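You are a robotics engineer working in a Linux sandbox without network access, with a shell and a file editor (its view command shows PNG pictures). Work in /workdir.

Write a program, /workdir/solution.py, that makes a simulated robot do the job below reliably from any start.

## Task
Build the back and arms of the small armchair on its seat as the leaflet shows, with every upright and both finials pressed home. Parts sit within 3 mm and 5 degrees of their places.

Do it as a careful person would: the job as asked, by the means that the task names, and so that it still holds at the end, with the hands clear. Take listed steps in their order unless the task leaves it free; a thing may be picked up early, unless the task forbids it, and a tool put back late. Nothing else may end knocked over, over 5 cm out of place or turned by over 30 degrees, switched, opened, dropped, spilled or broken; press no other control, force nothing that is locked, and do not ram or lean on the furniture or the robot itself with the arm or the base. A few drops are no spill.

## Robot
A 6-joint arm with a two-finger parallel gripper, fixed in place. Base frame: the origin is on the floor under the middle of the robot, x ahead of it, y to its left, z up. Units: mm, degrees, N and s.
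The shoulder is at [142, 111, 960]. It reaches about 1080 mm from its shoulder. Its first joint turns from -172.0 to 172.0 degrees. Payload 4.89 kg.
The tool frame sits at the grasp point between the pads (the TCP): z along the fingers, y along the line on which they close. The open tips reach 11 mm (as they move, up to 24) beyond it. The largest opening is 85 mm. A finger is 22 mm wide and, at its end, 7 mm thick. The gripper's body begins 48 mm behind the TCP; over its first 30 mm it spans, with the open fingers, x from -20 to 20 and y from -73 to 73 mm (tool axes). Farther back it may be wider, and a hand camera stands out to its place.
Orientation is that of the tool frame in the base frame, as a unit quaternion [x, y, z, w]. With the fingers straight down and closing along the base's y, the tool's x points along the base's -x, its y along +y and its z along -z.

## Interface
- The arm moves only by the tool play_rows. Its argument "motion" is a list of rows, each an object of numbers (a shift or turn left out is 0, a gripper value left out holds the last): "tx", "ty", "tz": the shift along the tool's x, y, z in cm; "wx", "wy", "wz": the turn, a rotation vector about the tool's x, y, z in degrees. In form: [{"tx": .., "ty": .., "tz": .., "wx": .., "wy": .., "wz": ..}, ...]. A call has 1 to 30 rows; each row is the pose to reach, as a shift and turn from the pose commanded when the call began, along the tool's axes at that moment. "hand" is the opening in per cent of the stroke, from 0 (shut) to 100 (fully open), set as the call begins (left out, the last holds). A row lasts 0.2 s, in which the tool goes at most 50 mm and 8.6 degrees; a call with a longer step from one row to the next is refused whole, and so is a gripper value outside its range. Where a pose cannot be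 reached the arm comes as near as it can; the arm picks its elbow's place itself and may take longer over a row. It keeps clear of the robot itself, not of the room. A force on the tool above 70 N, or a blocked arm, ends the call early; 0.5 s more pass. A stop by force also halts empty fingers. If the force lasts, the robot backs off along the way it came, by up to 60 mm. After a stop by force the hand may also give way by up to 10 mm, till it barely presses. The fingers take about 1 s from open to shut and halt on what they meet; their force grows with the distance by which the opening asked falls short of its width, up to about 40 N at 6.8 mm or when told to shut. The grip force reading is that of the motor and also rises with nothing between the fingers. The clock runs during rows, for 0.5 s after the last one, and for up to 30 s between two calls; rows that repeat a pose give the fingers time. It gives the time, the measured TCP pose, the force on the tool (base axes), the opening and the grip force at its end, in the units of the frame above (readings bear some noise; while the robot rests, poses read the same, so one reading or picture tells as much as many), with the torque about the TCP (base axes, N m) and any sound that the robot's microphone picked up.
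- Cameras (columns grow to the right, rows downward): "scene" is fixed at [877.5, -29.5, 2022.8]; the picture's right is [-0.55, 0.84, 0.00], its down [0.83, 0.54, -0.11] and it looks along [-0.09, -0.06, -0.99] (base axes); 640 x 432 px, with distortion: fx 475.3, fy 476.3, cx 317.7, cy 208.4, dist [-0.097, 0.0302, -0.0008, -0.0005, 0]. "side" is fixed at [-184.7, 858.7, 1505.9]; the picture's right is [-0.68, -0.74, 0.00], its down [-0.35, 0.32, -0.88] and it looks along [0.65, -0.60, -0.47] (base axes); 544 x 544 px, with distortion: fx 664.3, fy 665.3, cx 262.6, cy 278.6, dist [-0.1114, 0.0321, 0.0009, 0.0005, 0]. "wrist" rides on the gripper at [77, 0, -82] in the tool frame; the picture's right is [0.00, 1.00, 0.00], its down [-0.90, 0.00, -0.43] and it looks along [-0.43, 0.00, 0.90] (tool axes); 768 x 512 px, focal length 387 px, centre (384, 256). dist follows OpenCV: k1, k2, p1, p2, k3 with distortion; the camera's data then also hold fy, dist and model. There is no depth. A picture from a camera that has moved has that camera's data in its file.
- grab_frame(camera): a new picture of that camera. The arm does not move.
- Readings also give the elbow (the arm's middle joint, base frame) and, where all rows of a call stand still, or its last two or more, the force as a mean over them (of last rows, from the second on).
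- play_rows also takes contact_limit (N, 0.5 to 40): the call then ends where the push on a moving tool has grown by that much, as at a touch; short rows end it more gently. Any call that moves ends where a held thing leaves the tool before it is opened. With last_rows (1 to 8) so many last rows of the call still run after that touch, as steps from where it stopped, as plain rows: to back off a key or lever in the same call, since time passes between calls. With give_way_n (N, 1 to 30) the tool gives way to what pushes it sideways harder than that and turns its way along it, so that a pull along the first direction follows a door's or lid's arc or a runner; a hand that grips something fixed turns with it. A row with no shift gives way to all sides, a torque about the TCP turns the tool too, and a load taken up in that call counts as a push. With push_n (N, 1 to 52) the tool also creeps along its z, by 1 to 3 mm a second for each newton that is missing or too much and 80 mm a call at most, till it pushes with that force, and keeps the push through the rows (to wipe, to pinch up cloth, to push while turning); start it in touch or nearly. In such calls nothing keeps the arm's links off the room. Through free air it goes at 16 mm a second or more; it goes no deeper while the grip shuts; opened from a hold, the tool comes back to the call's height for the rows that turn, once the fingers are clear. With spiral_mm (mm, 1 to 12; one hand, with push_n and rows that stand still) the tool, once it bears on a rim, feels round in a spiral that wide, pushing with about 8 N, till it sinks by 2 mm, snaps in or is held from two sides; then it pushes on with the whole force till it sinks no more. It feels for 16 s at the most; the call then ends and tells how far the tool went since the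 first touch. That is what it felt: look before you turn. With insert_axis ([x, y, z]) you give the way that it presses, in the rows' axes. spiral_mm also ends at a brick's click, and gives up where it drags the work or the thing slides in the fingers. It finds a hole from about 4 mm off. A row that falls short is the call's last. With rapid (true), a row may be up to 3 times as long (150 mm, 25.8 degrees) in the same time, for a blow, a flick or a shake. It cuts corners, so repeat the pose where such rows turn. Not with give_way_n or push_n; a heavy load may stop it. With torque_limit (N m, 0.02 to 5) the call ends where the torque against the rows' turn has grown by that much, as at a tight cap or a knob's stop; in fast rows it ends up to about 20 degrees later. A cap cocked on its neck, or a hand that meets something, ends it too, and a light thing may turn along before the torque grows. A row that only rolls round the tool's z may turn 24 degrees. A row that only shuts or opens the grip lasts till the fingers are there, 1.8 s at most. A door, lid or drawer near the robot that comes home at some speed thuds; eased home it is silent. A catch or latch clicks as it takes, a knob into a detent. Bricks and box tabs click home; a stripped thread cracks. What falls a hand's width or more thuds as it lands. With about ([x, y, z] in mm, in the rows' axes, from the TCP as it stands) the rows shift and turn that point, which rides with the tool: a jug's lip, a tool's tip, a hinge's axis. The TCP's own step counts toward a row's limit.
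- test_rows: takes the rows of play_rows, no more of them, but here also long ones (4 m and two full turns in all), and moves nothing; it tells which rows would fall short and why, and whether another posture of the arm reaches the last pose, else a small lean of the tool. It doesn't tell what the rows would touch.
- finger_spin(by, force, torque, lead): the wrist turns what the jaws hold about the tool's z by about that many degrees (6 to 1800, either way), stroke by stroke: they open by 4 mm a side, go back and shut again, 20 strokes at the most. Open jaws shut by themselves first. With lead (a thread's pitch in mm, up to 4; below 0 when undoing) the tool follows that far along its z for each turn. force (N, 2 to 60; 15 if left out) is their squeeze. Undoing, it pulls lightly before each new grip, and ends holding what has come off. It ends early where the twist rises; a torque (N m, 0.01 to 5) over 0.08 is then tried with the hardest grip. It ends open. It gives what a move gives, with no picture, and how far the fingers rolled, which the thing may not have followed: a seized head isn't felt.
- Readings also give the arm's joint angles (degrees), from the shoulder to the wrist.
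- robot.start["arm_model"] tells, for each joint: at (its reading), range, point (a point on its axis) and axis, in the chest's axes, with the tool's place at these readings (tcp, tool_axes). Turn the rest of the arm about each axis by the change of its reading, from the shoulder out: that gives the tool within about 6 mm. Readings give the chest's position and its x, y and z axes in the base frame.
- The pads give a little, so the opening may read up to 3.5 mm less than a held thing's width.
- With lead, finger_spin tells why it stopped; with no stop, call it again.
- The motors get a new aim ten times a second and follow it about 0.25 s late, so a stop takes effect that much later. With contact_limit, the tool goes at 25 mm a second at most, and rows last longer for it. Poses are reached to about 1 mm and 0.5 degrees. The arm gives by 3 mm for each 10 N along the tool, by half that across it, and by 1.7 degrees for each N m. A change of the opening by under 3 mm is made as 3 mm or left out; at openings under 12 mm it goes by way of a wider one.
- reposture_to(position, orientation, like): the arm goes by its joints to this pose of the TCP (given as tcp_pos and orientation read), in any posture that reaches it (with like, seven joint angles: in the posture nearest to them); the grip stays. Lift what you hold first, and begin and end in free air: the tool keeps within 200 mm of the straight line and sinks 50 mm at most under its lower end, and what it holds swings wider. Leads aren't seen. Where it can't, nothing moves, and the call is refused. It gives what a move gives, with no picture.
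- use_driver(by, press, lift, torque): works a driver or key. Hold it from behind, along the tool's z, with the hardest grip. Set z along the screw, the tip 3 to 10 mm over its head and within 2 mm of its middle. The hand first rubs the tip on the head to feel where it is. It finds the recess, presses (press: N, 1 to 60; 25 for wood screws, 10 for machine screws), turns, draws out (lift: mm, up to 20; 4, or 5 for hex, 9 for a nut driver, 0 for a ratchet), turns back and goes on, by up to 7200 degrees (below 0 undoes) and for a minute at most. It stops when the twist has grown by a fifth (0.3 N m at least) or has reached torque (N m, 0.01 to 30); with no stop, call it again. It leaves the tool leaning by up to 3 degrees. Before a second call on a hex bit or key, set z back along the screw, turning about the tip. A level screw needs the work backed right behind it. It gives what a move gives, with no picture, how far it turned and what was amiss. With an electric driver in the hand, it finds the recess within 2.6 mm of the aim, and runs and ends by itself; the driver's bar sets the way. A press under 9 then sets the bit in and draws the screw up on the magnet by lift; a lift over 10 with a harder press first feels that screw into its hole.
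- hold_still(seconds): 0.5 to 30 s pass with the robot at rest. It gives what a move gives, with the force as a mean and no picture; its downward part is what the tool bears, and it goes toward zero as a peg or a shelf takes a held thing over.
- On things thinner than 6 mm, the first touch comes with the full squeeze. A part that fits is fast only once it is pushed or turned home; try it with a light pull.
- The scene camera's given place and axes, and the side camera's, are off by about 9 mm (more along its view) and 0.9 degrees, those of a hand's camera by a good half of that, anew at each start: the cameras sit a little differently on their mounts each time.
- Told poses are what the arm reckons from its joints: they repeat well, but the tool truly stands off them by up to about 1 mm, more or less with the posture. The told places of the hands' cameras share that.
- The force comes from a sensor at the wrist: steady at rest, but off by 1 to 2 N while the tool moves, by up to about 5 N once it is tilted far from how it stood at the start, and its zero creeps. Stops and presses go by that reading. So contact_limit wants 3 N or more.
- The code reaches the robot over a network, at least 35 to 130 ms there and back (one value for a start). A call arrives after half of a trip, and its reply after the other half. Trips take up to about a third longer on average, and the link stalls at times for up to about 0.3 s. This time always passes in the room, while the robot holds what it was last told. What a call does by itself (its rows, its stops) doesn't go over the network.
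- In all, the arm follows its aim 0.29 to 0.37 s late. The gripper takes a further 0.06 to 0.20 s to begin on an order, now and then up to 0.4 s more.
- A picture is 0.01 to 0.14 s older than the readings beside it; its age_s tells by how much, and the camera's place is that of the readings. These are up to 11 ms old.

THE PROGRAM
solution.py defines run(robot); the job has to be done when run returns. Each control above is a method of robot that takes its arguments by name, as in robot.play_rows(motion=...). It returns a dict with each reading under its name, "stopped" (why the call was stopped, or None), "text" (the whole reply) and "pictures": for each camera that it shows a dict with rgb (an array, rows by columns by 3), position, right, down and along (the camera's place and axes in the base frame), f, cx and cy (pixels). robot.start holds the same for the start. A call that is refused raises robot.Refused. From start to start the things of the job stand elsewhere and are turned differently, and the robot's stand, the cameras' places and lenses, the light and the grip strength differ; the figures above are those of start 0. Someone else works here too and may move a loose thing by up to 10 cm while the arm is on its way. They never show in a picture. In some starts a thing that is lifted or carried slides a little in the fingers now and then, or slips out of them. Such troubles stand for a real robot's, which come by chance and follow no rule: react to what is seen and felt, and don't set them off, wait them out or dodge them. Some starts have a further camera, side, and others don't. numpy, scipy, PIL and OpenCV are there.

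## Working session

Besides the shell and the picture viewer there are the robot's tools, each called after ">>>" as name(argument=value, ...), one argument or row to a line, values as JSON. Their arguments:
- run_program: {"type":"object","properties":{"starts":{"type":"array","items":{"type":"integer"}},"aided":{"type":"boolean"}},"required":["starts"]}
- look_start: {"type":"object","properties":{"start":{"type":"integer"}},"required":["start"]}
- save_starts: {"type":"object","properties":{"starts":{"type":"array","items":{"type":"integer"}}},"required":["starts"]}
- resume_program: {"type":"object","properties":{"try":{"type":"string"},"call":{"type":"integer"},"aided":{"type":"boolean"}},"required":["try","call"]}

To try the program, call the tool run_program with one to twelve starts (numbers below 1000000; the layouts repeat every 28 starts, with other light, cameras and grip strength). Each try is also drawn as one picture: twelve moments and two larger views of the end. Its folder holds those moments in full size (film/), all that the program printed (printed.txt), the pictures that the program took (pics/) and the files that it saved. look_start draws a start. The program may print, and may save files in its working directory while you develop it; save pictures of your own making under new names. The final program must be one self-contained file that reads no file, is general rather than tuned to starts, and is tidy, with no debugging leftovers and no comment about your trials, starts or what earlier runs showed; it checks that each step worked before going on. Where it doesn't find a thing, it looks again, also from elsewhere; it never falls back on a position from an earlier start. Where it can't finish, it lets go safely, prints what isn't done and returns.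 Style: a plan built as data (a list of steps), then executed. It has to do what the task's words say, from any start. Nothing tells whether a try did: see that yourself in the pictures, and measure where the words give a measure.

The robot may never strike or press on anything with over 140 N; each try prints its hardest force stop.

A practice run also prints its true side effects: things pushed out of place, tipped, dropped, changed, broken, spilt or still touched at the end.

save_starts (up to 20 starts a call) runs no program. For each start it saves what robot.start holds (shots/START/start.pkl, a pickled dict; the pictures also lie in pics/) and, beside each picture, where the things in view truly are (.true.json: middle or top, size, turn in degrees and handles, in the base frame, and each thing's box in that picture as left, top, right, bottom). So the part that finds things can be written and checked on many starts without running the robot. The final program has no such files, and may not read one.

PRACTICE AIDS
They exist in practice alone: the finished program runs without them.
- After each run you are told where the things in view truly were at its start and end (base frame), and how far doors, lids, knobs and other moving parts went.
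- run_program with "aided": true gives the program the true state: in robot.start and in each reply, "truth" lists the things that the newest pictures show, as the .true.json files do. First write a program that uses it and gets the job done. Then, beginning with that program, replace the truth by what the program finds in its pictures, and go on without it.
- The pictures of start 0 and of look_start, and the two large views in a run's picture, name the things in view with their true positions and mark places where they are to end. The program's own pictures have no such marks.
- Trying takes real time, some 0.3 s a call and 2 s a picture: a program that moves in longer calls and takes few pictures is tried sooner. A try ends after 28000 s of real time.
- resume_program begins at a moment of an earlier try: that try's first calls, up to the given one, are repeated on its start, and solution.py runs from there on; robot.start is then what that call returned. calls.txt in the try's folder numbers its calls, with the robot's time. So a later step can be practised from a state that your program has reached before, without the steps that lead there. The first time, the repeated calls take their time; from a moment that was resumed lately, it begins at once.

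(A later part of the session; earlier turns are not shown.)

```bash
cd /workdir; wc -l dev/p*.py; cat dev/p4_job.py | sed -n 1,420p
```

```text
  292 dev/p1_geometry.py
  336 dev/p2_vision.py
  275 dev/p3_motion.py
  915 dev/p4_job.py
   16 dev/prof.py
   24 dev/prof2.py
 1858 total
# ---------------------------------------------------------------- choosing grips

APPROACH = 75
LIFT = 45
HOVER = 30


@dataclass(frozen=True, eq=False)
class Grip:
    """A way to hold a part, in the part's frame.

    pose: the tool; hinge: the pads' middle, y along the closing line; cost: how little it is liked.
    With a roll, the hand comes in leaning sideways and the part tips to suit as the fingers shut.
    """
    pose: np.ndarray
    hinge: np.ndarray
    width: float
    cost: float = 0.0
    roll: float = 0.0

    @property
    def opening(self):
        return round(self.width + 12 + abs(self.roll) / 2)

    @property
    def entry(self):
        return self.hinge @ frame(roll=self.roll) @ inverse(self.hinge) @ self.pose


def tips_at(point, yaw, lean, gap):
    """The tool pose that has the lowest edge of the finger tips at a point."""
    return tool_pose(point, yaw, lean) @ frame(-11 * np.sign(lean), 0, -tip_reach(gap))


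def tip_grip(shape, x, y, z, yaw, lean, width, cost, roll=0):
    """A grip on a board with the finger tips, which come down to the height z; the pads bear evenly around x, y."""
    angle, depth = np.radians(abs(lean)), shape.height - z
    ahead = min(22 * np.cos(angle), depth / np.tan(angle)) if lean else 0
    behind = min(37 * np.sin(angle), depth * np.tan(angle))
    edge = moved(frame(x, y, z, yaw), (np.sign(lean) * (behind - ahead) / 2, 0, 0))
    return Grip(tips_at(edge, yaw, lean, width), frame(x, y, z + 10, yaw), width, cost, roll)


def standing_grip(shape, station, lean, setback, cost):
    """A grip on a turning that stands upright, at some height on it."""
    width = 2 * shape.radius(station + np.arange(-14, 15)).max()
    return Grip(backed(tool_pose(station * UP, 0, lean), setback), frame(z=station), width, cost)


def lying_grips(shape, makeshift):
    """Ways to hold a turning that lies on its side; leaning toward its foot lets the hand stand it up."""
    if makeshift:
        ways = product(shape.held_at + np.arange(-42, 170, 21), (0, 180), range(-45, 46, 15))
    else:
        ways = product([shape.held_at], [0], (-45, -55))
    for station, yaw, lean in ways:
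        if 15 < station < shape.height - 10:
            pose = tips_at((moved(shape.flat, station * UP)[0], 0, 2.5), yaw, lean, 2 * shape.radius(station))
            yield Grip(inverse(shape.flat) @ pose, frame(z=station), 2 * shape.radius(station),
                       abs(station - shape.held_at) / 15 + abs(lean) / 15)


def rail_grips(makeshift, lying):
    """Ways to hold the rail. One that lies on its side is scooped up where it curves off the table."""
    leans = range(-45, 31 if makeshift else 16, 15)
    if lying and makeshift:
        for rest, y, yaw, lean in product(CREST_RAIL.rests[1:], (0, -30, 30), (-90, 90), leans):
            section = moved(rest, Board.solid(rail_outline(np.array([y])), CREST_RAIL.height))
            point, width = (*section.mean(axis=0)[:2], section[:, 2].max() - 15), np.ptp(section[:, 0])
            yield Grip(inverse(rest) @ tips_at(point, yaw, lean, width), inverse(rest) @ frame(*point, yaw), width,
                       abs(y) / 10 + abs(lean) / 15)
        return
    if lying:
        ways = product((0, -30, 30, -120, 120), (-45, 45))
    else:
        ways = product(range(-90, 91, 30), (0, -8, 8, -16, 16)) if makeshift else product(range(-40, 41, 10), [0])
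    for (y, roll), side, lean in product(ways, (-90, 90), leans):
        yield tip_grip(CREST_RAIL, bow(y), y, 12, side + np.degrees(np.arctan(y / 277)), lean, 20.5,
                       abs(y) / 10 + abs(lean) / 15 + abs(roll) / 5, roll)


@lru_cache(maxsize=None)
def grips(shape, makeshift=False, lying=False):
    """Ways to hold a part, best first; makeshift ones only serve to bring it nearer."""
    if shape is CREST_RAIL:
        found = rail_grips(makeshift, lying)
    elif lying:
        found = lying_grips(shape, makeshift)
    elif shape is CHAIR_ARM and makeshift:
        found = [tip_grip(shape, x, 0, 3, yaw, lean, 33 - x * 0.046, abs(x + 95) / 15 + abs(lean) / 15)
                 for x, yaw, lean in product(range(-170, 0, 25), (0, 180), range(-45, 46, 15))]
    elif shape is CHAIR_ARM:  # near enough to its front end for the camera to see that
        found = [tip_grip(shape, x, 0, 3, 0, lean, 33 - x * 0.046, abs(x + 115) / 10 + abs(lean) / 15)
                 for x, lean in product((-115, -128, -145), (-15, 0, 10, 20, 30))]
    elif shape is FINIAL:
        found = [standing_grip(shape, shape.held_at, lean, 13, abs(lean - 30) / 5) for lean in (30, 20, 40)]
    else:
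        found = [standing_grip(shape, shape.held_at + higher, 45, 11, higher / 12) for higher in (0, 20, 40)]
    return sorted(found, key=lambda grip: grip.cost)


def roomiest(relief, place, tool, opening, lift, spins=False):
    """A part's pose, spun about its upright axis if it may be, and the room that this leaves the hand."""
    def leeway(pose):
        way_in = [backed(pose @ tool, APPROACH * share) for share in (0, 1 / 3, 2 / 3, 1)]
        return relief.leeway([raised(pose @ tool, lift), *way_in], hand_points(opening))

    poses = [place]
    if spins and place[2, 2] > 0.9:
        poses = [frame(*place[:3, 3], bearing(place[:3, 3]) + turn) for turn in sorted(range(-75, 76, 5), key=abs)]
    return max(((pose, leeway(pose)) for pose in poses), key=lambda pair: pair[1])


def choose_grip(relief, options, source, target, lift, spins=False):
    """The best grip that works at both places, with the part's poses there, or None."""
    best, best_cost = None, np.inf
    for grip in options:
        if grip.cost - 2 < best_cost:
            start, room = roomiest(relief, source, grip.entry, grip.opening, LIFT, spins)
            end, more_room = roomiest(relief, target, grip.pose, grip.opening, lift, spins) if room else (None, 0)
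            cost = grip.cost - min(room, more_room) / 6
            if more_room and cost < best_cost:
                best, best_cost = (grip, start, end), cost
    return best


def usable(relief, options, place, lift=LIFT, spins=False):
    """The grips that work at a place."""
    return [grip for grip in options if roomiest(relief, place, grip.entry, grip.opening, lift, spins)[1]]


def touches(part):
    """Tool poses and openings that put the finger tips on a part: on a board's top, or astride a turning."""
    shape, leans = part.shape, (0, 15, 30, 45, 55)
    if isinstance(shape, Turning) and part.lying:
        heading = np.degrees(np.arctan2(*part.pose[1::-1, 2]))
        stations = sorted(range(12, int(shape.height) - 8, 14), key=lambda z: -shape.radius(z))
        for z, turn, lean in product(stations, (0, 180), leans):
            gap = round(1.6 * shape.radius(z))
            yield tips_at(moved(part.pose, z * UP) + 0.4 * gap * UP, heading + turn, lean, gap), gap
    else:
        middle = moved(part.pose, shape.centre)
        top = middle - Relief(0, [part]).room(middle[None], 6) * UP
        yield from ((tips_at(top, bearing(top), lean, 14), 14) for lean in leans)


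def strokes(part, relief):
    """Clear ways to draw a part: toward the base, or a lying turning also along its length."""
    shape, middle = part.shape, moved(part.pose, part.shape.centre)
    for length, turn in product((55, 25), (0, -30, 30, -60, 60, -90, 90)):
        way = moved(frame(yaw=bearing(middle) + turn), (-length, 0, 0))
        if all(relief.room(moved(part.pose, shape.points) + share * way, 15 * share) > -1 for share in (0.3, 0.6, 1)):
            yield way
    if isinstance(shape, Turning) and part.lying:
        heights = np.arange(4, shape.height, 6)
        underside = moved(part.pose, np.outer(heights, UP)) - np.outer(shape.radius(heights), UP)
        along = unit(part.pose[:3, 2] * [1, 1, 0])
        for way in np.outer((-70, -35, 70, 35), along * np.sign(along @ (middle - BASE_AXIS))):
            if all(relief.room(underside + share * way, 0) > -4 for share in (0.3, 0.6, 1)):
                yield way


# ---------------------------------------------------------------- finding things

MIDWAY = tool_pose((450, 0, 1130), 0, 0)
PARKING = [tool_pose((250, y, 1130), np.sign(y) * 60, 0) for y in (-450, 450)]
LEAST_SHARE = {SEAT: 0.6, TALL_RACK: 0.6, SHORT_RACK: 0.6, CHAIR_ARM: 0.6, LEAFLET: 0.05}
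SEAT_VIEWS = ((75, 5, 290), (0, 0, 290), (-75, 5, 290), (-30, 35, 260), (10, 45, 230))


class Bench:
    """The robot and what it knows of the table."""

    def __init__(self, robot):
        self.robot, self.hand = robot, Hand(robot)
        self.mount = self.scene_error = np.eye(4)
        self.table, self.table_top = TABLE_HEIGHT, None
        self.chair, self.leaflet = Thing(SEAT), Thing(LEAFLET)
        self.racks = [stocked_rack(shape) for shape in STOCK]
        self.loose = [Thing(shape) for shape in (CHAIR_ARM, CHAIR_ARM, CREST_RAIL)]

    def relief(self, *ignored, planned=()):
        standing = [self.chair, *self.racks, self.leaflet, *self.loose, *planned]
        things = [thing for base in standing for thing in (base, *base.load)]
        return Relief(self.table, [thing for thing in things if thing not in ignored])

    def hand_with_load(self):
        return np.vstack([hand_points(round(self.hand.gap))]
                         + [moved(part.pose, part.shape.points) for part in self.hand.load])

    def way_to(self, goal):
        corners = route(self.hand.place, goal, self.relief(), self.hand_with_load())
        if corners is None:
            raise Trouble("there is no free way for the hand")
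        return corners

    def travel(self, goal):
        for corner in self.way_to(goal)[1:]:
            self.hand.glide(frame(*corner) @ FINGERS_DOWN)
        self.hand.tare()

    def look(self, last_row=FINGER_ROW):
        view = View(self.robot.grab_frame(camera="wrist")["pictures"]["wrist"], last_row)
        view.pose = view.told @ self.mount
        return view

    def look_at(self, points, yaw, lean, distance):
        """A picture of the points from the free pose nearest to the wanted one."""
        relief, middle = self.relief(), (points.min(axis=0) + points.max(axis=0)) / 2
        changes = product((0, -20, 20, -45, 45, -70, 70), (0, 10, -10, 20, -20, 30), (0, 40, 80, 140, 220))
        for turn, tilt, farther in sorted(changes, key=lambda change: np.abs(change) @ [1 / 3, 1, 1 / 4]):
            pose = viewing_pose(middle, yaw + turn, lean + tilt, distance + farther)
            if in_sight(pose, points) and relief.allows(pose, self.hand_with_load(), 30):
                self.travel(pose)
                return self.look()
        raise Trouble("there is no free place to look from")

    def overviews(self):
        """Pictures of the table: from the fixed camera with the arm drawn aside, then from the wrist."""
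        for parking in sorted(PARKING, key=lambda pose: norm(pose - self.hand.place)):
            self.travel(MIDWAY)
            self.travel(parking)
            view = View(self.robot.grab_frame(camera="scene")["pictures"]["scene"])
            view.pose = self.scene_error @ view.told
            self.table_top = table_top(view)
            yield view
        for x, y in product((700, 880), (-500, -250, 0, 250, 500)):
            point = np.array([[x, y, self.table]])
            yield self.look_at(point, bearing(point[0]), 10, 520)

    def surveys(self, sought):
        """Where each overview shows wood that the things other than the sought ones don't account for."""
        for view in self.overviews():
            survey = Survey(view, *self.table_top)
            for thing in (self.chair, *self.racks, *self.loose):
                if thing not in sought:
                    survey.discount(thing)
            yield survey

    def take_stock(self, sought):
        """Finds these things roughly, wherever they are on the table; each is sought among what the others leave."""
        sought, surveys = list(sought), []
        for survey in self.surveys(sought):
            surveys.append(survey)
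            while sought:
                pose, share = max((survey.find(sought[0]) for survey in surveys), key=lambda match: match[1])
                if share < LEAST_SHARE.get(sought[0].shape, 0.38):
                    break
                thing = sought.pop(0)
                thing.pose = pose
                for survey in surveys:
                    survey.discount(thing)
            else:
                return
        raise Trouble(f"the {sought[0].shape.name} isn't to be seen")

    def survey(self, _):
        """Finds all things, and calibrates the cameras on the seat."""
        self.hand.glide(raised(self.hand.place, max(0, MIDWAY[2, 3] - self.hand.place[2, 3])))
        things = [self.chair, *self.racks, self.leaflet, *self.loose]
        self.take_stock(things)
        rough, middle = self.chair.pose, [(-70, 0, SEAT.height)]
        views = [self.look_at(moved(rough, middle), bearing(rough[:3, 3]), 10, 330)]
        seat = match_holes(views[0], rough[:3, 3], self.table)
        if seat is None:
            raise Trouble("the seat's holes aren't to be seen")
        correction = frame(*(seat - rough)[:2, 3])
        self.scene_error = correction @ self.scene_error
        self.table_top[0].shift(correction)
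        for thing in things:
            thing.pose = correction @ thing.pose
        self.chair.pose = seat
        for turn, lean, distance in SEAT_VIEWS:
            views.append(self.look_at(moved(seat, middle), bearing(seat[:3, 3]) + turn, lean, distance))
        for _ in range(2):
            mount, seat, error = calibrate(views, seat)
        if error > 0.6:
            raise Trouble("the wrist camera can't be calibrated")
        self.mount, self.chair.pose, self.table = mount, seat, seat[2, 3]

    def candidates(self, thing, view):
        """Poses near its own that a thing may have in a picture, each with its share and whether it is propped."""
        shape, centre = thing.shape, moved(thing.pose, thing.shape.centre)
        others = [other for other in (self.chair, *self.racks) if other is not thing]
        chart = Chart.around(centre, 330, 2.0, self.table)
        wood = chart.lay_out(view, view.woodness())
        for other in others:
            wood *= 1 - chart.shadow(other.pieces(), other.pose, view.eye)
        wood += marks_on_seat(view, chart, self.chair)
        ground = Relief(self.table, others + [part for part in self.loose if part is not thing])
        yaws = coordinates(thing.pose @ inverse(thing.rest))[3] + np.arange(-15, 16, 3)
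        for level in shape.rests if shape is CREST_RAIL else (thing.rest, frame(yaw=180) @ thing.rest):
            rest = level
            for margin in (7, 2, 0):
                pieces = [moved(rest, piece) for piece in shape.pieces]
                _, rough = match_shape(chart, wood, pieces, yaws, view.eye, centre, 45)
                pose, share = fit_contour(view, shape, rough @ rest, [6, 6, 0, 0, 0, 3], 8, rest is level, inverse(rest))
                yield pose, share, rest is not level
                base = pose @ inverse(rest)
                rest = inverse(base) @ ground.bedded(shape, base @ level, margin)
                if thing in self.racks or moved(rest - level, shape.balance)[2] < 3:
                    break

    def close_looks(self, thing):
        for turn, lean in ((0, 25), (-35, 15), (35, 15)):
            yaw = bearing(moved(thing.pose, thing.shape.centre)) + turn
            yield self.look_at(moved(thing.pose, np.vstack(thing.shape.pieces)), yaw, lean, 330)

    def locate(self, thing):
        """Finds a rack or a board exactly, near where it is thought to be; returns the picture."""
        for view in self.close_looks(thing):
            pose, share, propped = max(self.candidates(thing, view), key=lambda fit: fit[1] + sum(
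                fit_contour(view, part.shape, fit[0] @ part.pose, [1, 1, 0, 0, 0, 0], 3)[1] for part in thing.load))
            if share > 0.55:
                thing.pose, thing.propped = pose, propped
                if view.shows(view.project(moved(pose, np.vstack(thing.shape.pieces)))).all():
                    return view
        raise Trouble(f"the {thing.shape.name} isn't where it was seen")

    def pinpoint(self, part):
        """Finds a loose turning exactly, if it is near its pose; it takes several pictures to tell how high it lies."""
        def agreement(pose, _, propped):
            return np.mean([fit_contour(view, part.shape, pose, [0.6, 0.6, 0.6, 0, 0, 0], 4, not propped)[1]
                            for view in views])

        with suppress(Trouble):
            views = list(self.close_looks(part))
            best = max((fit for view in views for fit in self.candidates(part, view)), key=lambda fit: agreement(*fit))
            if agreement(*best) > 0.6:
                part.pose, _, part.propped = best
                return True
        return False

    def seek(self, part):
        """Finds a loose turning. From afar it is easily mistaken, so likely places are checked from close by."""
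        if self.pinpoint(part):
            return
        for survey in self.surveys([part]):
            for _ in range(3):
                part.pose, share = survey.find(part)
                if share > 0.2 and self.pinpoint(part):
                    return
                survey.discount(part)
        raise DeadEnd(f"the {part.shape.name} isn't to be seen")


# ---------------------------------------------------------------- handling parts

TIPPED = raised(grounded(frame(lean=60) @ CREST_RAIL.rests[-1], CREST_RAIL.points), 8)
POKES = np.vstack([np.zeros(3), at_height(arc(0, 0, 2.4, count=6), 0)])
ROCKING = np.diff(np.vstack([POKES, 1.6 * POKES[::-1]]), axis=0)

# How far a held part may be off in the fingers, as shifts and turns about the pads: while it sits firmly and after
# a slip; then the pitches and the level shifts that a slip may leave it at.
UPRIGHT_PLAY = ((0.5, 0.5, 0, 0.3, 1.5, 0.3), (8, 0.5, 8, 0.3, 8, 0.3), range(-36, 37, 12), [0])
PLAY = {
    FINIAL: ((0.5, 0.5, 0, 0.3, 0.3, 0.3), (1, 0.5, 2, 0.3, 0.3, 0.3), [0], [0]),
    CHAIR_ARM: ((2, 0.5, 0, 0.3, 1.5, 0.3), (3, 0.5, 2, 0.3, 4, 0.3), range(-36, 37, 6), range(-10, 11, 5)),
    CREST_RAIL: ((0.5, 0.5, 0, 0.3, 1.5, 0.7), (0.5, 0.5, 2, 0.3, 4, 0.7), range(-36, 37, 6), [0]),
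}


class Workshop(Bench):
    """The bench, with ways to handle parts and to join them."""

    def __init__(self, robot):
        super().__init__(robot)
        self.grip = None

    @property
    def held(self):
        return self.hand.load[0]

    @property
    def pads(self):
        """The grip's hinge in the held part's frame, as the part now sits."""
        pads = self.grip.hinge.copy()
        pads[:3, 3] = moved(inverse(self.grip.pose @ self.held.pose), pads[:3, 3])
        return pads

    @property
    def slide(self):
        """How far the held part has slid down in the fingers."""
        return self.pads[2, 3] - self.grip.hinge[2, 3]

    def confirm(self, part, pose, least):
        """Checks by a picture that a part is still at a pose; returns that pose refined, and the share that fits."""
        hidden = self.table + TALL_RACK.height - pose[2, 3] if part.carrier else -np.inf
        seen, share = fit_contour(self.look(), part.shape, pose, [2, 2, 0, 0, 0, 0], 8,
                                  not (part.carrier or part.propped), inverse(part.rest), hidden)
        if share < least or norm(difference(pose, seen)[:3]) > 5:
            raise Trouble(f"the {part.shape.name} isn't where it was")
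        return pose if part.carrier else seen, share

    def come_to(self, part, grip, pose):
        """Brings the open fingers to a part, with a look at it on the way; returns the tool's goal.

        The rail is looked at from nearer its end. A board is looked at once more, as a shift along it can't be felt.
        """
        approach = backed(pose @ grip.entry, APPROACH)
        peek, behind = advanced(approach, -70), moved(inverse(approach) @ pose, part.shape.points)[:, 0].max()
        wanted = part.shape is CREST_RAIL and behind > 90 and self.relief().allows(peek, self.hand_with_load(), 12)
        self.travel(peek if wanted else approach)
        pose, share = self.confirm(part, pose, 0.35)
        if wanted:
            self.hand.glide(approach)
        self.hand.settle(pose @ grip.entry)
        if isinstance(part.shape, Board):
            self.confirm(part, pose, 0.85 * share)
        return pose @ grip.entry

    def take(self, part, grip, pose):
        """Shuts the fingers on a part and lifts it."""
        hand, name = self.hand, part.shape.name
        hand.set_gap(grip.opening)
        tool = self.come_to(part, grip, pose)
        hand.tare()
        hand.set_gap(0)
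        if abs(hand.gap - grip.width) > 5:
            hand.set_gap(grip.opening)
```

```bash
cd /workdir; cat dev/p4_job.py | sed -n 420,915p
```

```text
            hand.set_gap(grip.opening)
            raise Trouble(f"the fingers missed the {name}")
        slack = difference(hand.place, tool)
        if part in self.loose:
            self.loose.remove(part)
        part.put(frame(slack[0], 0, slack[2]) @ inverse(grip.pose), hand)
        self.grip = grip
        hand.relax()
        if not hand.lift(LIFT):
            raise Trouble(f"the {name} doesn't come free")

    def let_go(self, pose, carrier=None):
        if carrier is None:
            self.loose.append(self.held)
        self.held.put(pose, carrier)
        self.hand.set_gap(self.grip.opening)
        self.hand.glide(backed(self.hand.place, APPROACH), 20)

    def lose(self, part):
        part.put(NOWHERE @ part.shape.flat)
        self.loose.append(part)

    def bring(self, pose):
        """Moves the held part gently to a pose close by."""
        self.hand.settle(pose @ inverse(self.held.pose))

    def on_table(self, points):
        """Whether all points lie over the table, well within its edges."""
        chart, top = self.table_top
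        return all(top[chart.cells(points + offset)].all() for offset in at_height(arc(0, 0, 32, count=4), 0))

    def free_spots(self, part, rest):
        """Poses on the bare table that a part could be put down at, the nearest first."""
        relief = self.relief(part)
        here = moved(part.place, part.shape.centre)[:2]
        spots = sorted(product(range(520, 1000, 40), range(-640, 640, 40)),
                       key=lambda spot: norm(spot - here) + 2 * max(norm(spot - BASE_AXIS[:2]), 750))
        for (x, y), turn in product(spots, (0, 30, -30, 60, -60, 90, -90, 120, -120)):
            pose = frame(x, y, self.table, bearing((x, y)) + turn) @ rest
            rim = moved(pose, part.shape.points)
            if self.on_table(rim) and relief.room(rim, 36) > -1:
                yield pose

    def put_down(self, spot):
        """Lowers the held part onto the table; one that hangs askew in the fingers turns level as it lands."""
        tool, shape = spot @ raised(self.grip.pose, self.slide), self.held.shape
        height = LIFT + self.table - moved(tool @ self.held.pose, shape.points)[:, 2].min()
        self.travel(raised(tool, height))
        if self.hand.shift(-(height + 20) * UP, 1.5, limit=6) or self.hand.gap < 3:
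            raise Trouble(f"the {shape.name} doesn't come to rest")
        self.let_go(spot)

    def relocate(self, part, options, spots):
        """Puts a part down at the first spot that one of these grips can take it to; returns whether it could."""
        relief = self.relief(part)
        options = usable(relief, options, part.pose)
        for spot in spots if options else ():
            if choice := choose_grip(relief, options, part.pose, spot, LIFT):
                grip = choice[0]
                points = np.vstack([hand_points(grip.opening), moved(inverse(grip.pose), part.shape.points)])
                if route(raised(part.pose, LIFT) @ grip.entry, raised(spot, LIFT) @ grip.pose, relief, points):
                    self.take(part, grip, part.pose)
                    self.put_down(spot)
                    return True
        return False

    def move_aside(self, part, proper, later):
        """Puts a part where one of the proper grips will work among the later relief; returns whether it could."""
        def serves(spot):
            farther = frame(*20 * unit((spot[:3, 3] - BASE_AXIS) * [1, 1, 0])) @ spot
            return usable(later, usable(later, proper, farther), spot)

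        spots = filter(serves, self.free_spots(part, part.rest))
        return self.relocate(part, grips(part.shape, True, part.lying), spots)

    def drag(self, part):
        """Draws a part that is out of reach or hemmed in to a better place, with the finger tips on its top."""
        hand, relief, middle = self.hand, self.relief(part), moved(part.pose, part.shape.centre)
        for way, (tool, gap) in product(strokes(part, relief), touches(part)):
            poses = [raised(tool, HOVER), *(frame(*share * way) @ tool for share in (0, 0.5, 1))]
            if self.on_table(np.array([middle + 1.5 * way])) and relief.leeway(poses, hand_points(gap)):
                hand.set_gap(gap)
                self.travel(raised(tool, HOVER))
                if hand.shift(-(HOVER + 6) * UP, 1.5, limit=4):
                    raise Trouble(f"the fingers missed the {part.shape.name}")
                hand.shift(-3 * UP, 1)
                hand.shift(way, 3)
                hand.set_gap(hand.gap + 4)
                hand.shift(HOVER * UP, 8)
                part.pose = frame(*way) @ part.pose
                return
        raise Trouble(f"the {part.shape.name} is out of reach")

    def find(self, thing):
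        """Locates a thing. A rail on its side is stood up; one that is upside down is first tipped onto its side."""
        if isinstance(thing.shape, Turning):
            return self.seek(thing)
        for _ in range(6):
            view = self.locate(thing)
            if thing.shape is not CREST_RAIL:
                return
            on_side = abs(thing.pose[2, 2]) < 0.7
            if on_side:
                ahead, across = bearing(thing.pose[:3, 3]), np.degrees(np.arctan2(*thing.pose[1::-1, 2]))
                yaw = ahead + wrapped(2 * (across - ahead)) / 2
                view = self.look_at(moved(thing.pose, CREST_RAIL.points), yaw, 35, 260)
            thing.pose = turned_as_seen(view, thing.pose)
            if not thing.lying:
                return
            options = grips(CREST_RAIL, not on_side, True)
            rest = CREST_RAIL.flat if on_side else TIPPED
            if not (self.relocate(thing, options, self.free_spots(thing, rest))
                    or self.move_aside(thing, options, self.relief(thing))):
                self.drag(thing)
        raise Trouble("the crest rail can't be stood up")

    def fetch(self, step):
        """Takes a part of the step's kind; returns its pose at home, spun to suit the hand."""
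        home, lift, spins = self.chair.place @ step.place, step.lift, isinstance(step.shape, Turning)
        stock = [part for parts in (self.loose, *(rack.load for rack in self.racks)) for part in parts
                 if part.shape is step.shape]
        part = min(stock, key=lambda part: (
            part.carrier is not None, norm(moved(part.place, part.shape.centre)[:2] - BASE_AXIS[:2])))
        for _ in range(6):
            self.find(part.carrier or part)
            relief, options = self.relief(part), grips(part.shape, False, part.lying)
            if choice := choose_grip(relief, options, part.place, home, lift, spins):
                grip, source, home = choice
                self.take(part, grip, source)
                return home
            proper = usable(relief, options, home, lift, spins)
            if part.carrier or not proper:
                break
            if not self.move_aside(part, proper, relief):
                self.drag(part)
        raise Trouble(f"there is no room to take the {step.shape.name}")

    def viewpoint(self, step, home):
        """The tool pose for a look at the held part before it goes in: above its joint, or for a board short of it."""
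        offset = frame(-45, 0, 10) if isinstance(step.shape, Board) else frame()
        return raised(home @ offset, step.lift) @ inverse(self.held.pose)

    def see_in_hand(self, felt=False):
        """Measures how the part sits in the fingers; returns the picture.

        A slide and a shift along the hand's heading look alike, so the shift is left free once the height is felt.
        """
        part, shape, pads = self.held, self.held.shape, self.pads
        view = self.look(None if shape is FINIAL else FINGER_ROW)
        firm, slipped, pitches, shifts = PLAY.get(shape, UPRIGHT_PLAY)

        def fit(slide, pitch, shift):
            hinge = frame(shift, 0, slide) @ pads
            guess = part.place @ pads @ frame(lean=pitch) @ inverse(hinge)
            pose, share = fit_contour(view, shape, guess, slipped, 10, about=hinge)
            return share - (abs(pitch) + abs(shift)) / 300, pose, hinge

        spread = np.multiply(firm, (6, 1, 1, 1, 2, 1) if felt else 1)
        pose, share = fit_contour(view, shape, part.place, spread, 10, about=pads)
        if share < 0.85:
            slides = np.arange(self.grip.hinge[2, 3], shape.height + 14, 7) - pads[2, 3]
            fits = [fit(*guess) for guess in product(slides, pitches, shifts)]
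            score, rough, hinge = max(fits, key=lambda fit: fit[0])
            if score > max(share, 0.45) + 0.1:
                pose, share = fit_contour(view, shape, rough, slipped, 5, about=hinge)
        if share > 0.45:
            part.pose = inverse(self.hand.place) @ pose
            if isinstance(shape, Board) or view.shows(view.project(moved(pose, HOLE_DEPTH * UP))):
                return view
        raise Trouble(f"the {shape.name} doesn't sit right in the fingers")

    @staticmethod
    def see_hole(view, shape, home):
        """How far the hole that an upright goes into shows from its place."""
        place = moved(home, (HOLE_DEPTH - CHAMFER) * UP)
        pixel = hole_centre(view, view.brightness(), place, shape.radius(5), 4)
        return np.zeros(3) if pixel is None else view.on_level(pixel, place[2]) - place

    def find_post(self, place):
        """Where the top of a post is: it has some play in its hole."""
        best = (0, place)
        for turn, lean in ((0, 30), (35, 20), (-35, 40)):
            view = self.look_at(place[None], bearing(self.chair.place[:3, 3]) + turn, lean, 170)
            best = max(best, post_top(view, place, 2.2 * POKES), key=lambda fit: fit[0])
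            if best[0] > 0.9:
                break
        if best[0] < 0.7:
            raise Trouble("a back post doesn't show in its place")
        return best[1]

    def note_touch(self, level):
        """Corrects the held part's height in the fingers, now that it is known to bear at this level."""
        part = self.held
        part.pose = inverse(self.hand.place) @ raised(part.place, level - part.place[2, 3])

    def hop(self, goal):
        """Moves the held turning a short way; returns whether it then sits in the fingers as before."""
        hand, part, gap = self.hand, self.held, self.hand.gap
        try:
            hand.glide(goal, **({"contact_limit": 8} if goal[2, 3] < hand.place[2, 3] - 3 else {}))
        except Trouble:
            return False
        return abs(hand.gap - gap) < 1 and (part.shape is FINIAL or fit_contour(
            self.look(), part.shape, part.place, UPRIGHT_PLAY[0], 10, about=self.pads)[1] > 0.6)

    def carry(self, step, home):
        """Carries a turning to its viewpoint in short hops, as one that slides down drags its foot.

        Returns its pose at home, spun anew if it has slid.
        """
        hand, part = self.hand, self.held
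        for attempt in range(6):
            self.see_in_hand()
            if attempt:
                home, room = roomiest(self.relief(), home, inverse(part.pose), self.grip.opening, step.lift, True)
                if not room:
                    break
            corners = self.way_to(self.viewpoint(step, home))
            if all(self.hop(stop) for leg in zip(corners, corners[1:]) for stop in between(*leg, 40, 15)):
                return home
            hand.set_gap(0)
            if hand.gap < 3 or not hand.lift(LIFT):
                break
        raise Trouble(f"the {part.shape.name} doesn't stay in the fingers")

    def touch_off(self, home):
        """Finds the height of the held upright's foot by a touch on the seat beside its hole."""
        beside = raised(home @ frame(-18), HOLE_DEPTH)
        self.bring(raised(beside, 15))
        if self.hand.shift(-30 * UP, 1.2, limit=4):
            raise Trouble(f"the {self.held.shape.name} doesn't touch the seat")
        self.note_touch(beside[2, 3])

    def feel_down(self, level, depth, limit=5):
        """Lowers the held part until it bears; returns how far above the level it then is."""
        hand = self.hand
        for goal, pace in ((level + depth - 7, 1.2), (level - 6, 1.5)):
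            way = goal - self.held.place[2, 3]
            if way < 0 and not hand.shift(way * UP, pace, limit):
                break
        if hand.gap < 3:
            raise Trouble(f"the {self.held.shape.name} has slipped out")
        return self.held.place[2, 3] - level

    def enter(self, step, home):
        """Feels the held part into its joint, as far as it goes without force."""
        hand, level = self.hand, home[2, 3]
        home = self.carry(step, home)
        for attempt in range(4):
            felt_slide = self.slide
            if attempt:
                hand.shift((level + step.lift - self.held.place[2, 3]) * UP, 3)
                hand.settle(self.viewpoint(step, home))
            view = self.see_in_hand(felt=attempt > 0)
            if step.shape is FINIAL and self.slide > 5:
                raise Trouble("the finial has slid in the fingers")
            drift = abs(self.slide - felt_slide) if attempt else norm(self.pads - self.grip.hinge)
            if step.is_upright and drift > 2.5:
                self.touch_off(home)
                continue
            aim = frame(*self.see_hole(view, step.shape, home)) @ home if step.is_upright else home
            self.bring(raised(aim, step.depth + 8))
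            hand.tare()
            for poke in POKES:
                if poke.any():
                    hand.shift(4 * UP, 2)
                    hand.shift((moved(aim, poke) - self.held.place[:3, 3]) * [1, 1, 0], 2)
                left = self.feel_down(level, step.depth)
                if step.slack <= left < step.depth - 1:  # on the chamfer, which guides it in
                    left = self.feel_down(level, step.depth, 9)
                if left < step.slack:
                    return
                if left > step.depth + 1.5:
                    self.note_touch(level + step.depth)
                if left > step.depth + 1.5 or left > step.depth - 9 and not attempt:
                    break
        raise Trouble(f"the {step.shape.name} doesn't go into its place")

    def level_out(self, points):
        """Turns the held board level about the highest of these points, lest it wedge; returns that point's height."""
        self.see_in_hand()
        x, y, _, yaw, *_ = coordinates(self.held.place)
        height = moved(self.held.place, points)[:, 2].max()
        self.bring(frame(x, y, height + 1, yaw))
        return height

    def slip_over(self, step, home, tops):
        """Slips the held board's holes over the posts' tops, one after the other; returns the height it is then at."""
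        span = tops[-1] - tops[0]
        slant = frame(yaw=np.degrees(np.arctan2(-span[0], span[1])), roll=2.5) if span.any() else frame(
            yaw=coordinates(home)[3])
        self.travel(self.viewpoint(step, home))
        self.see_in_hand()
        if self.slide > 5:
            raise Trouble(f"the {step.shape.name} has slid in the fingers")
        for poke in POKES:
            for top, hole in zip(tops, step.holes):
                self.bring(frame(*top + poke + 5 * UP) @ slant @ frame(*-hole))
                if not self.hand.shift(-(15 if top is tops[-1] else 10) * UP, 1.2, limit=5):
                    break
            height = self.level_out(step.holes)
            if height < top[2] - 5:
                return height
        raise Trouble(f"the {step.shape.name} doesn't go over the posts")

    def lower(self, step, home, height):
        """Lowers the held board along the posts in stages and feels it onto the other uprights."""
        level, pokes = home[2, 3], cycle(POKES)
        poke = next(pokes)
        for _ in range(12):
            self.bring(frame(*poke[:2], height - level) @ home)
            free = self.hand.shift(-min(45, height - level + 6) * UP, 1.5, limit=5)
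            height = self.level_out(step.shape.rim)
            if height - level < step.slack:
                return
            if not free:
                poke, height = next(pokes), height + 4
        raise Trouble(f"the {step.shape.name} doesn't go onto the uprights")

    def tamp(self, part):
        """Presses a part home from above with the shut fingers."""
        hand, top = self.hand, moved(part.place, part.shape.height * UP)
        tools = [backed(tool_pose(top, bearing(top), lean), tip_reach(0)) @ frame(y=3.5) for lean in (0, 10, 20, 30)]
        tool = next((tool for tool in tools if reachable(raised(tool, LIFT))), tools[-1])
        hand.set_gap(0)
        self.travel(raised(tool, LIFT))
        if hand.shift(-(LIFT + 7) * UP, 1.5, limit=5):
            self.lose(part)
            raise Trouble(f"the {part.shape.name} has fallen from its place")
        was_home = hand.place[2, 3] < tool[2, 3] + 1
        snapped = hand.press(35, ROCKING)
        hand.shift(LIFT * UP, 8)
        if not (snapped or was_home):
            raise Trouble(f"the {part.shape.name} can't be pressed home")

    def fitted(self, step):
        return next((part for part in self.chair.load if part.pose is step.place), None)

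    # ------------------------------------------------------------ the steps

    def lay_ready(self, _):
        """Moves the boards that the uprights would put out of reach."""
        uprights = [Thing(step.shape, self.chair.place @ step.place) for step in PLAN if step.is_upright]
        stock = [part for rack in self.racks for part in rack.load]
        for thing in (*self.racks, *self.loose):
            self.find(thing)
        for board in list(self.loose):
            step = next(step for step in PLAN if step.shape is board.shape)
            later = self.relief(board, *stock, planned=uprights)
            proper = usable(later, grips(board.shape), self.chair.place @ step.place, step.lift)
            if not usable(later, proper, board.pose):
                self.move_aside(board, proper, later)

    def press_in(self, step):
        """Takes an upright or a finial and presses it home."""
        snapped = False
        if not self.fitted(step):
            self.enter(step, self.fetch(step))
            snapped = self.hand.press(30)
            self.let_go(step.place, self.chair)
        if not snapped:
            self.tamp(self.fitted(step))

    def thread(self, step):
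        """Threads a board over the posts and lowers it onto the uprights."""
        home = self.chair.place @ step.place
        if self.fitted(step):
            view = self.look_at(moved(home, step.shape.points), bearing(home[:3, 3]), 25, 260)
        else:
            tops = [self.find_post(place) for place in moved(raised(home, step.depth), step.holes)]
            self.fetch(step)
            self.lower(step, home, self.slip_over(step, home, tops))
            self.let_go(step.place, self.chair)
            view = self.look()
        if fit_contour(view, step.shape, home, [2, 2, 0, 0, 0, 0.5], 8)[1] < 0.5:
            raise Trouble(f"the {step.shape.name} doesn't show in its place")

    # ------------------------------------------------------------ when a step fails

    def set_back(self):
        """Puts the held part down on the table, where it can be taken anew."""
        hand, part, relief = self.hand, self.held, self.relief()
        lying = isinstance(part.shape, Turning) and (part.shape is not FINIAL or part.lying)
        rest = part.shape.flat if lying else part.rest
        start = hand.place
        if not hand.lift(max(40 - relief.room(moved(part.place, part.shape.points), 12), 1)):
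            hand.glide(start)
            self.let_go(part.place)
            raise DeadEnd(f"the {part.shape.name} is stuck")
        for spot in self.free_spots(part, rest):
            tool = raised(spot @ raised(self.grip.pose, self.slide), 20)
            if relief.leeway([tool, raised(tool, LIFT), backed(tool, APPROACH)], hand_points(self.grip.opening)) > 9:
                return self.put_down(spot)
        raise Trouble(f"there is no room to put the {part.shape.name} down")

    def free_hand(self):
        """Leaves the hand empty and clear of everything."""
        hand = self.hand
        if hand.load:
            hand.set_gap(0)
            if hand.gap > 3:
                with suppress(Trouble):
                    self.see_in_hand()
                return self.set_back()
            self.lose(self.held)
        if not self.relief().allows(hand.place, self.hand_with_load(), 3):
            hand.set_gap(hand.gap + 10)
            hand.glide(backed(hand.place, APPROACH), 20)

    def carry_out(self, step):
        for attempt in range(6):
            try:
                if attempt:
                    self.free_hand()
                    if step.action is not Workshop.survey:
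                        self.take_stock(self.racks + [part for part in self.loose if isinstance(part.shape, Board)])
                return step.action(self, step)
            except Trouble as trouble:
                reason = trouble
        raise DeadEnd(reason)

    def withdraw(self):
        """Ends with the hand empty and drawn back; a part that can't be put aside is lowered where it is."""
        with suppress(Trouble, DeadEnd):
            self.free_hand()
        try:
            if self.hand.load:
                self.hand.shift((self.table - self.hand.place[2, 3]) * UP, 3, limit=5)
                self.let_go(self.held.place)
            self.travel(min(PARKING, key=lambda pose: norm(pose - self.hand.place)))
        except Trouble as trouble:
            print(f"The arm isn't drawn back, as {trouble}.")


# ---------------------------------------------------------------- the plan

@dataclass(frozen=True, eq=False)
class Step:
    """One step of the job.

    place: the part's pose on the seat; depth: the length of its way in; slack: how much of that may be left
    when it first bears; holes: where the posts pass through it.
    """
    name: str
    action: object
    shape: object = None
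    place: np.ndarray = None
    depth: float = 0.0
    slack: float = 0.0
    holes: np.ndarray = None

    @property
    def is_upright(self):
        return self.depth == HOLE_DEPTH

    @property
    def lift(self):
        """How far above its place the part is brought in."""
        return self.depth + (HOVER if self.is_upright else 14 if isinstance(self.shape, Board) else 20)


def upright(shape, x, y):
    return Step(f"press in {shape.name}", Workshop.press_in, shape, frame(x, y, FOOT), HOLE_DEPTH, 12.7)


def board(shape, y, level, posts):
    holes = np.array([(0.0, post - y, 0) for post in posts])
    return Step(f"put on {shape.name}", Workshop.thread, shape, frame(0, y, level), POST_TOP - level, 6, holes)


def finial(y):
    return Step("press on finial", Workshop.press_in, FINIAL, frame(0, y, FINIAL_LEVEL), POST_TOP - FINIAL_LEVEL, 7)


PLAN = [
    Step("find the parts", Workshop.survey),
    Step("lay the boards ready", Workshop.lay_ready),
    *(upright(LONG_SPINDLE, bow(y), y) for y in sorted(SPINDLE_ROW, key=abs)),
    *(upright(BACK_POST, 0, y) for y in SIDES),
    *(upright(SHORT_SPINDLE, -83, y) for y in SIDES),
    *(upright(ARM_STUMP, -166, y) for y in SIDES),
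    *(board(CHAIR_ARM, y, ARM_LEVEL, [y]) for y in SIDES),
    board(CREST_RAIL, 0, RAIL_LEVEL, SIDES),
    *(finial(y) for y in SIDES),
]


def run(robot):
    shop, steps = Workshop(robot), list(PLAN)
    try:
        while steps:
            shop.carry_out(steps[0])
            steps.pop(0)
    except DeadEnd as reason:
        print(f"Stopped, as {reason}. Not done: {', '.join(step.name for step in steps)}.")
    shop.withdraw()
```

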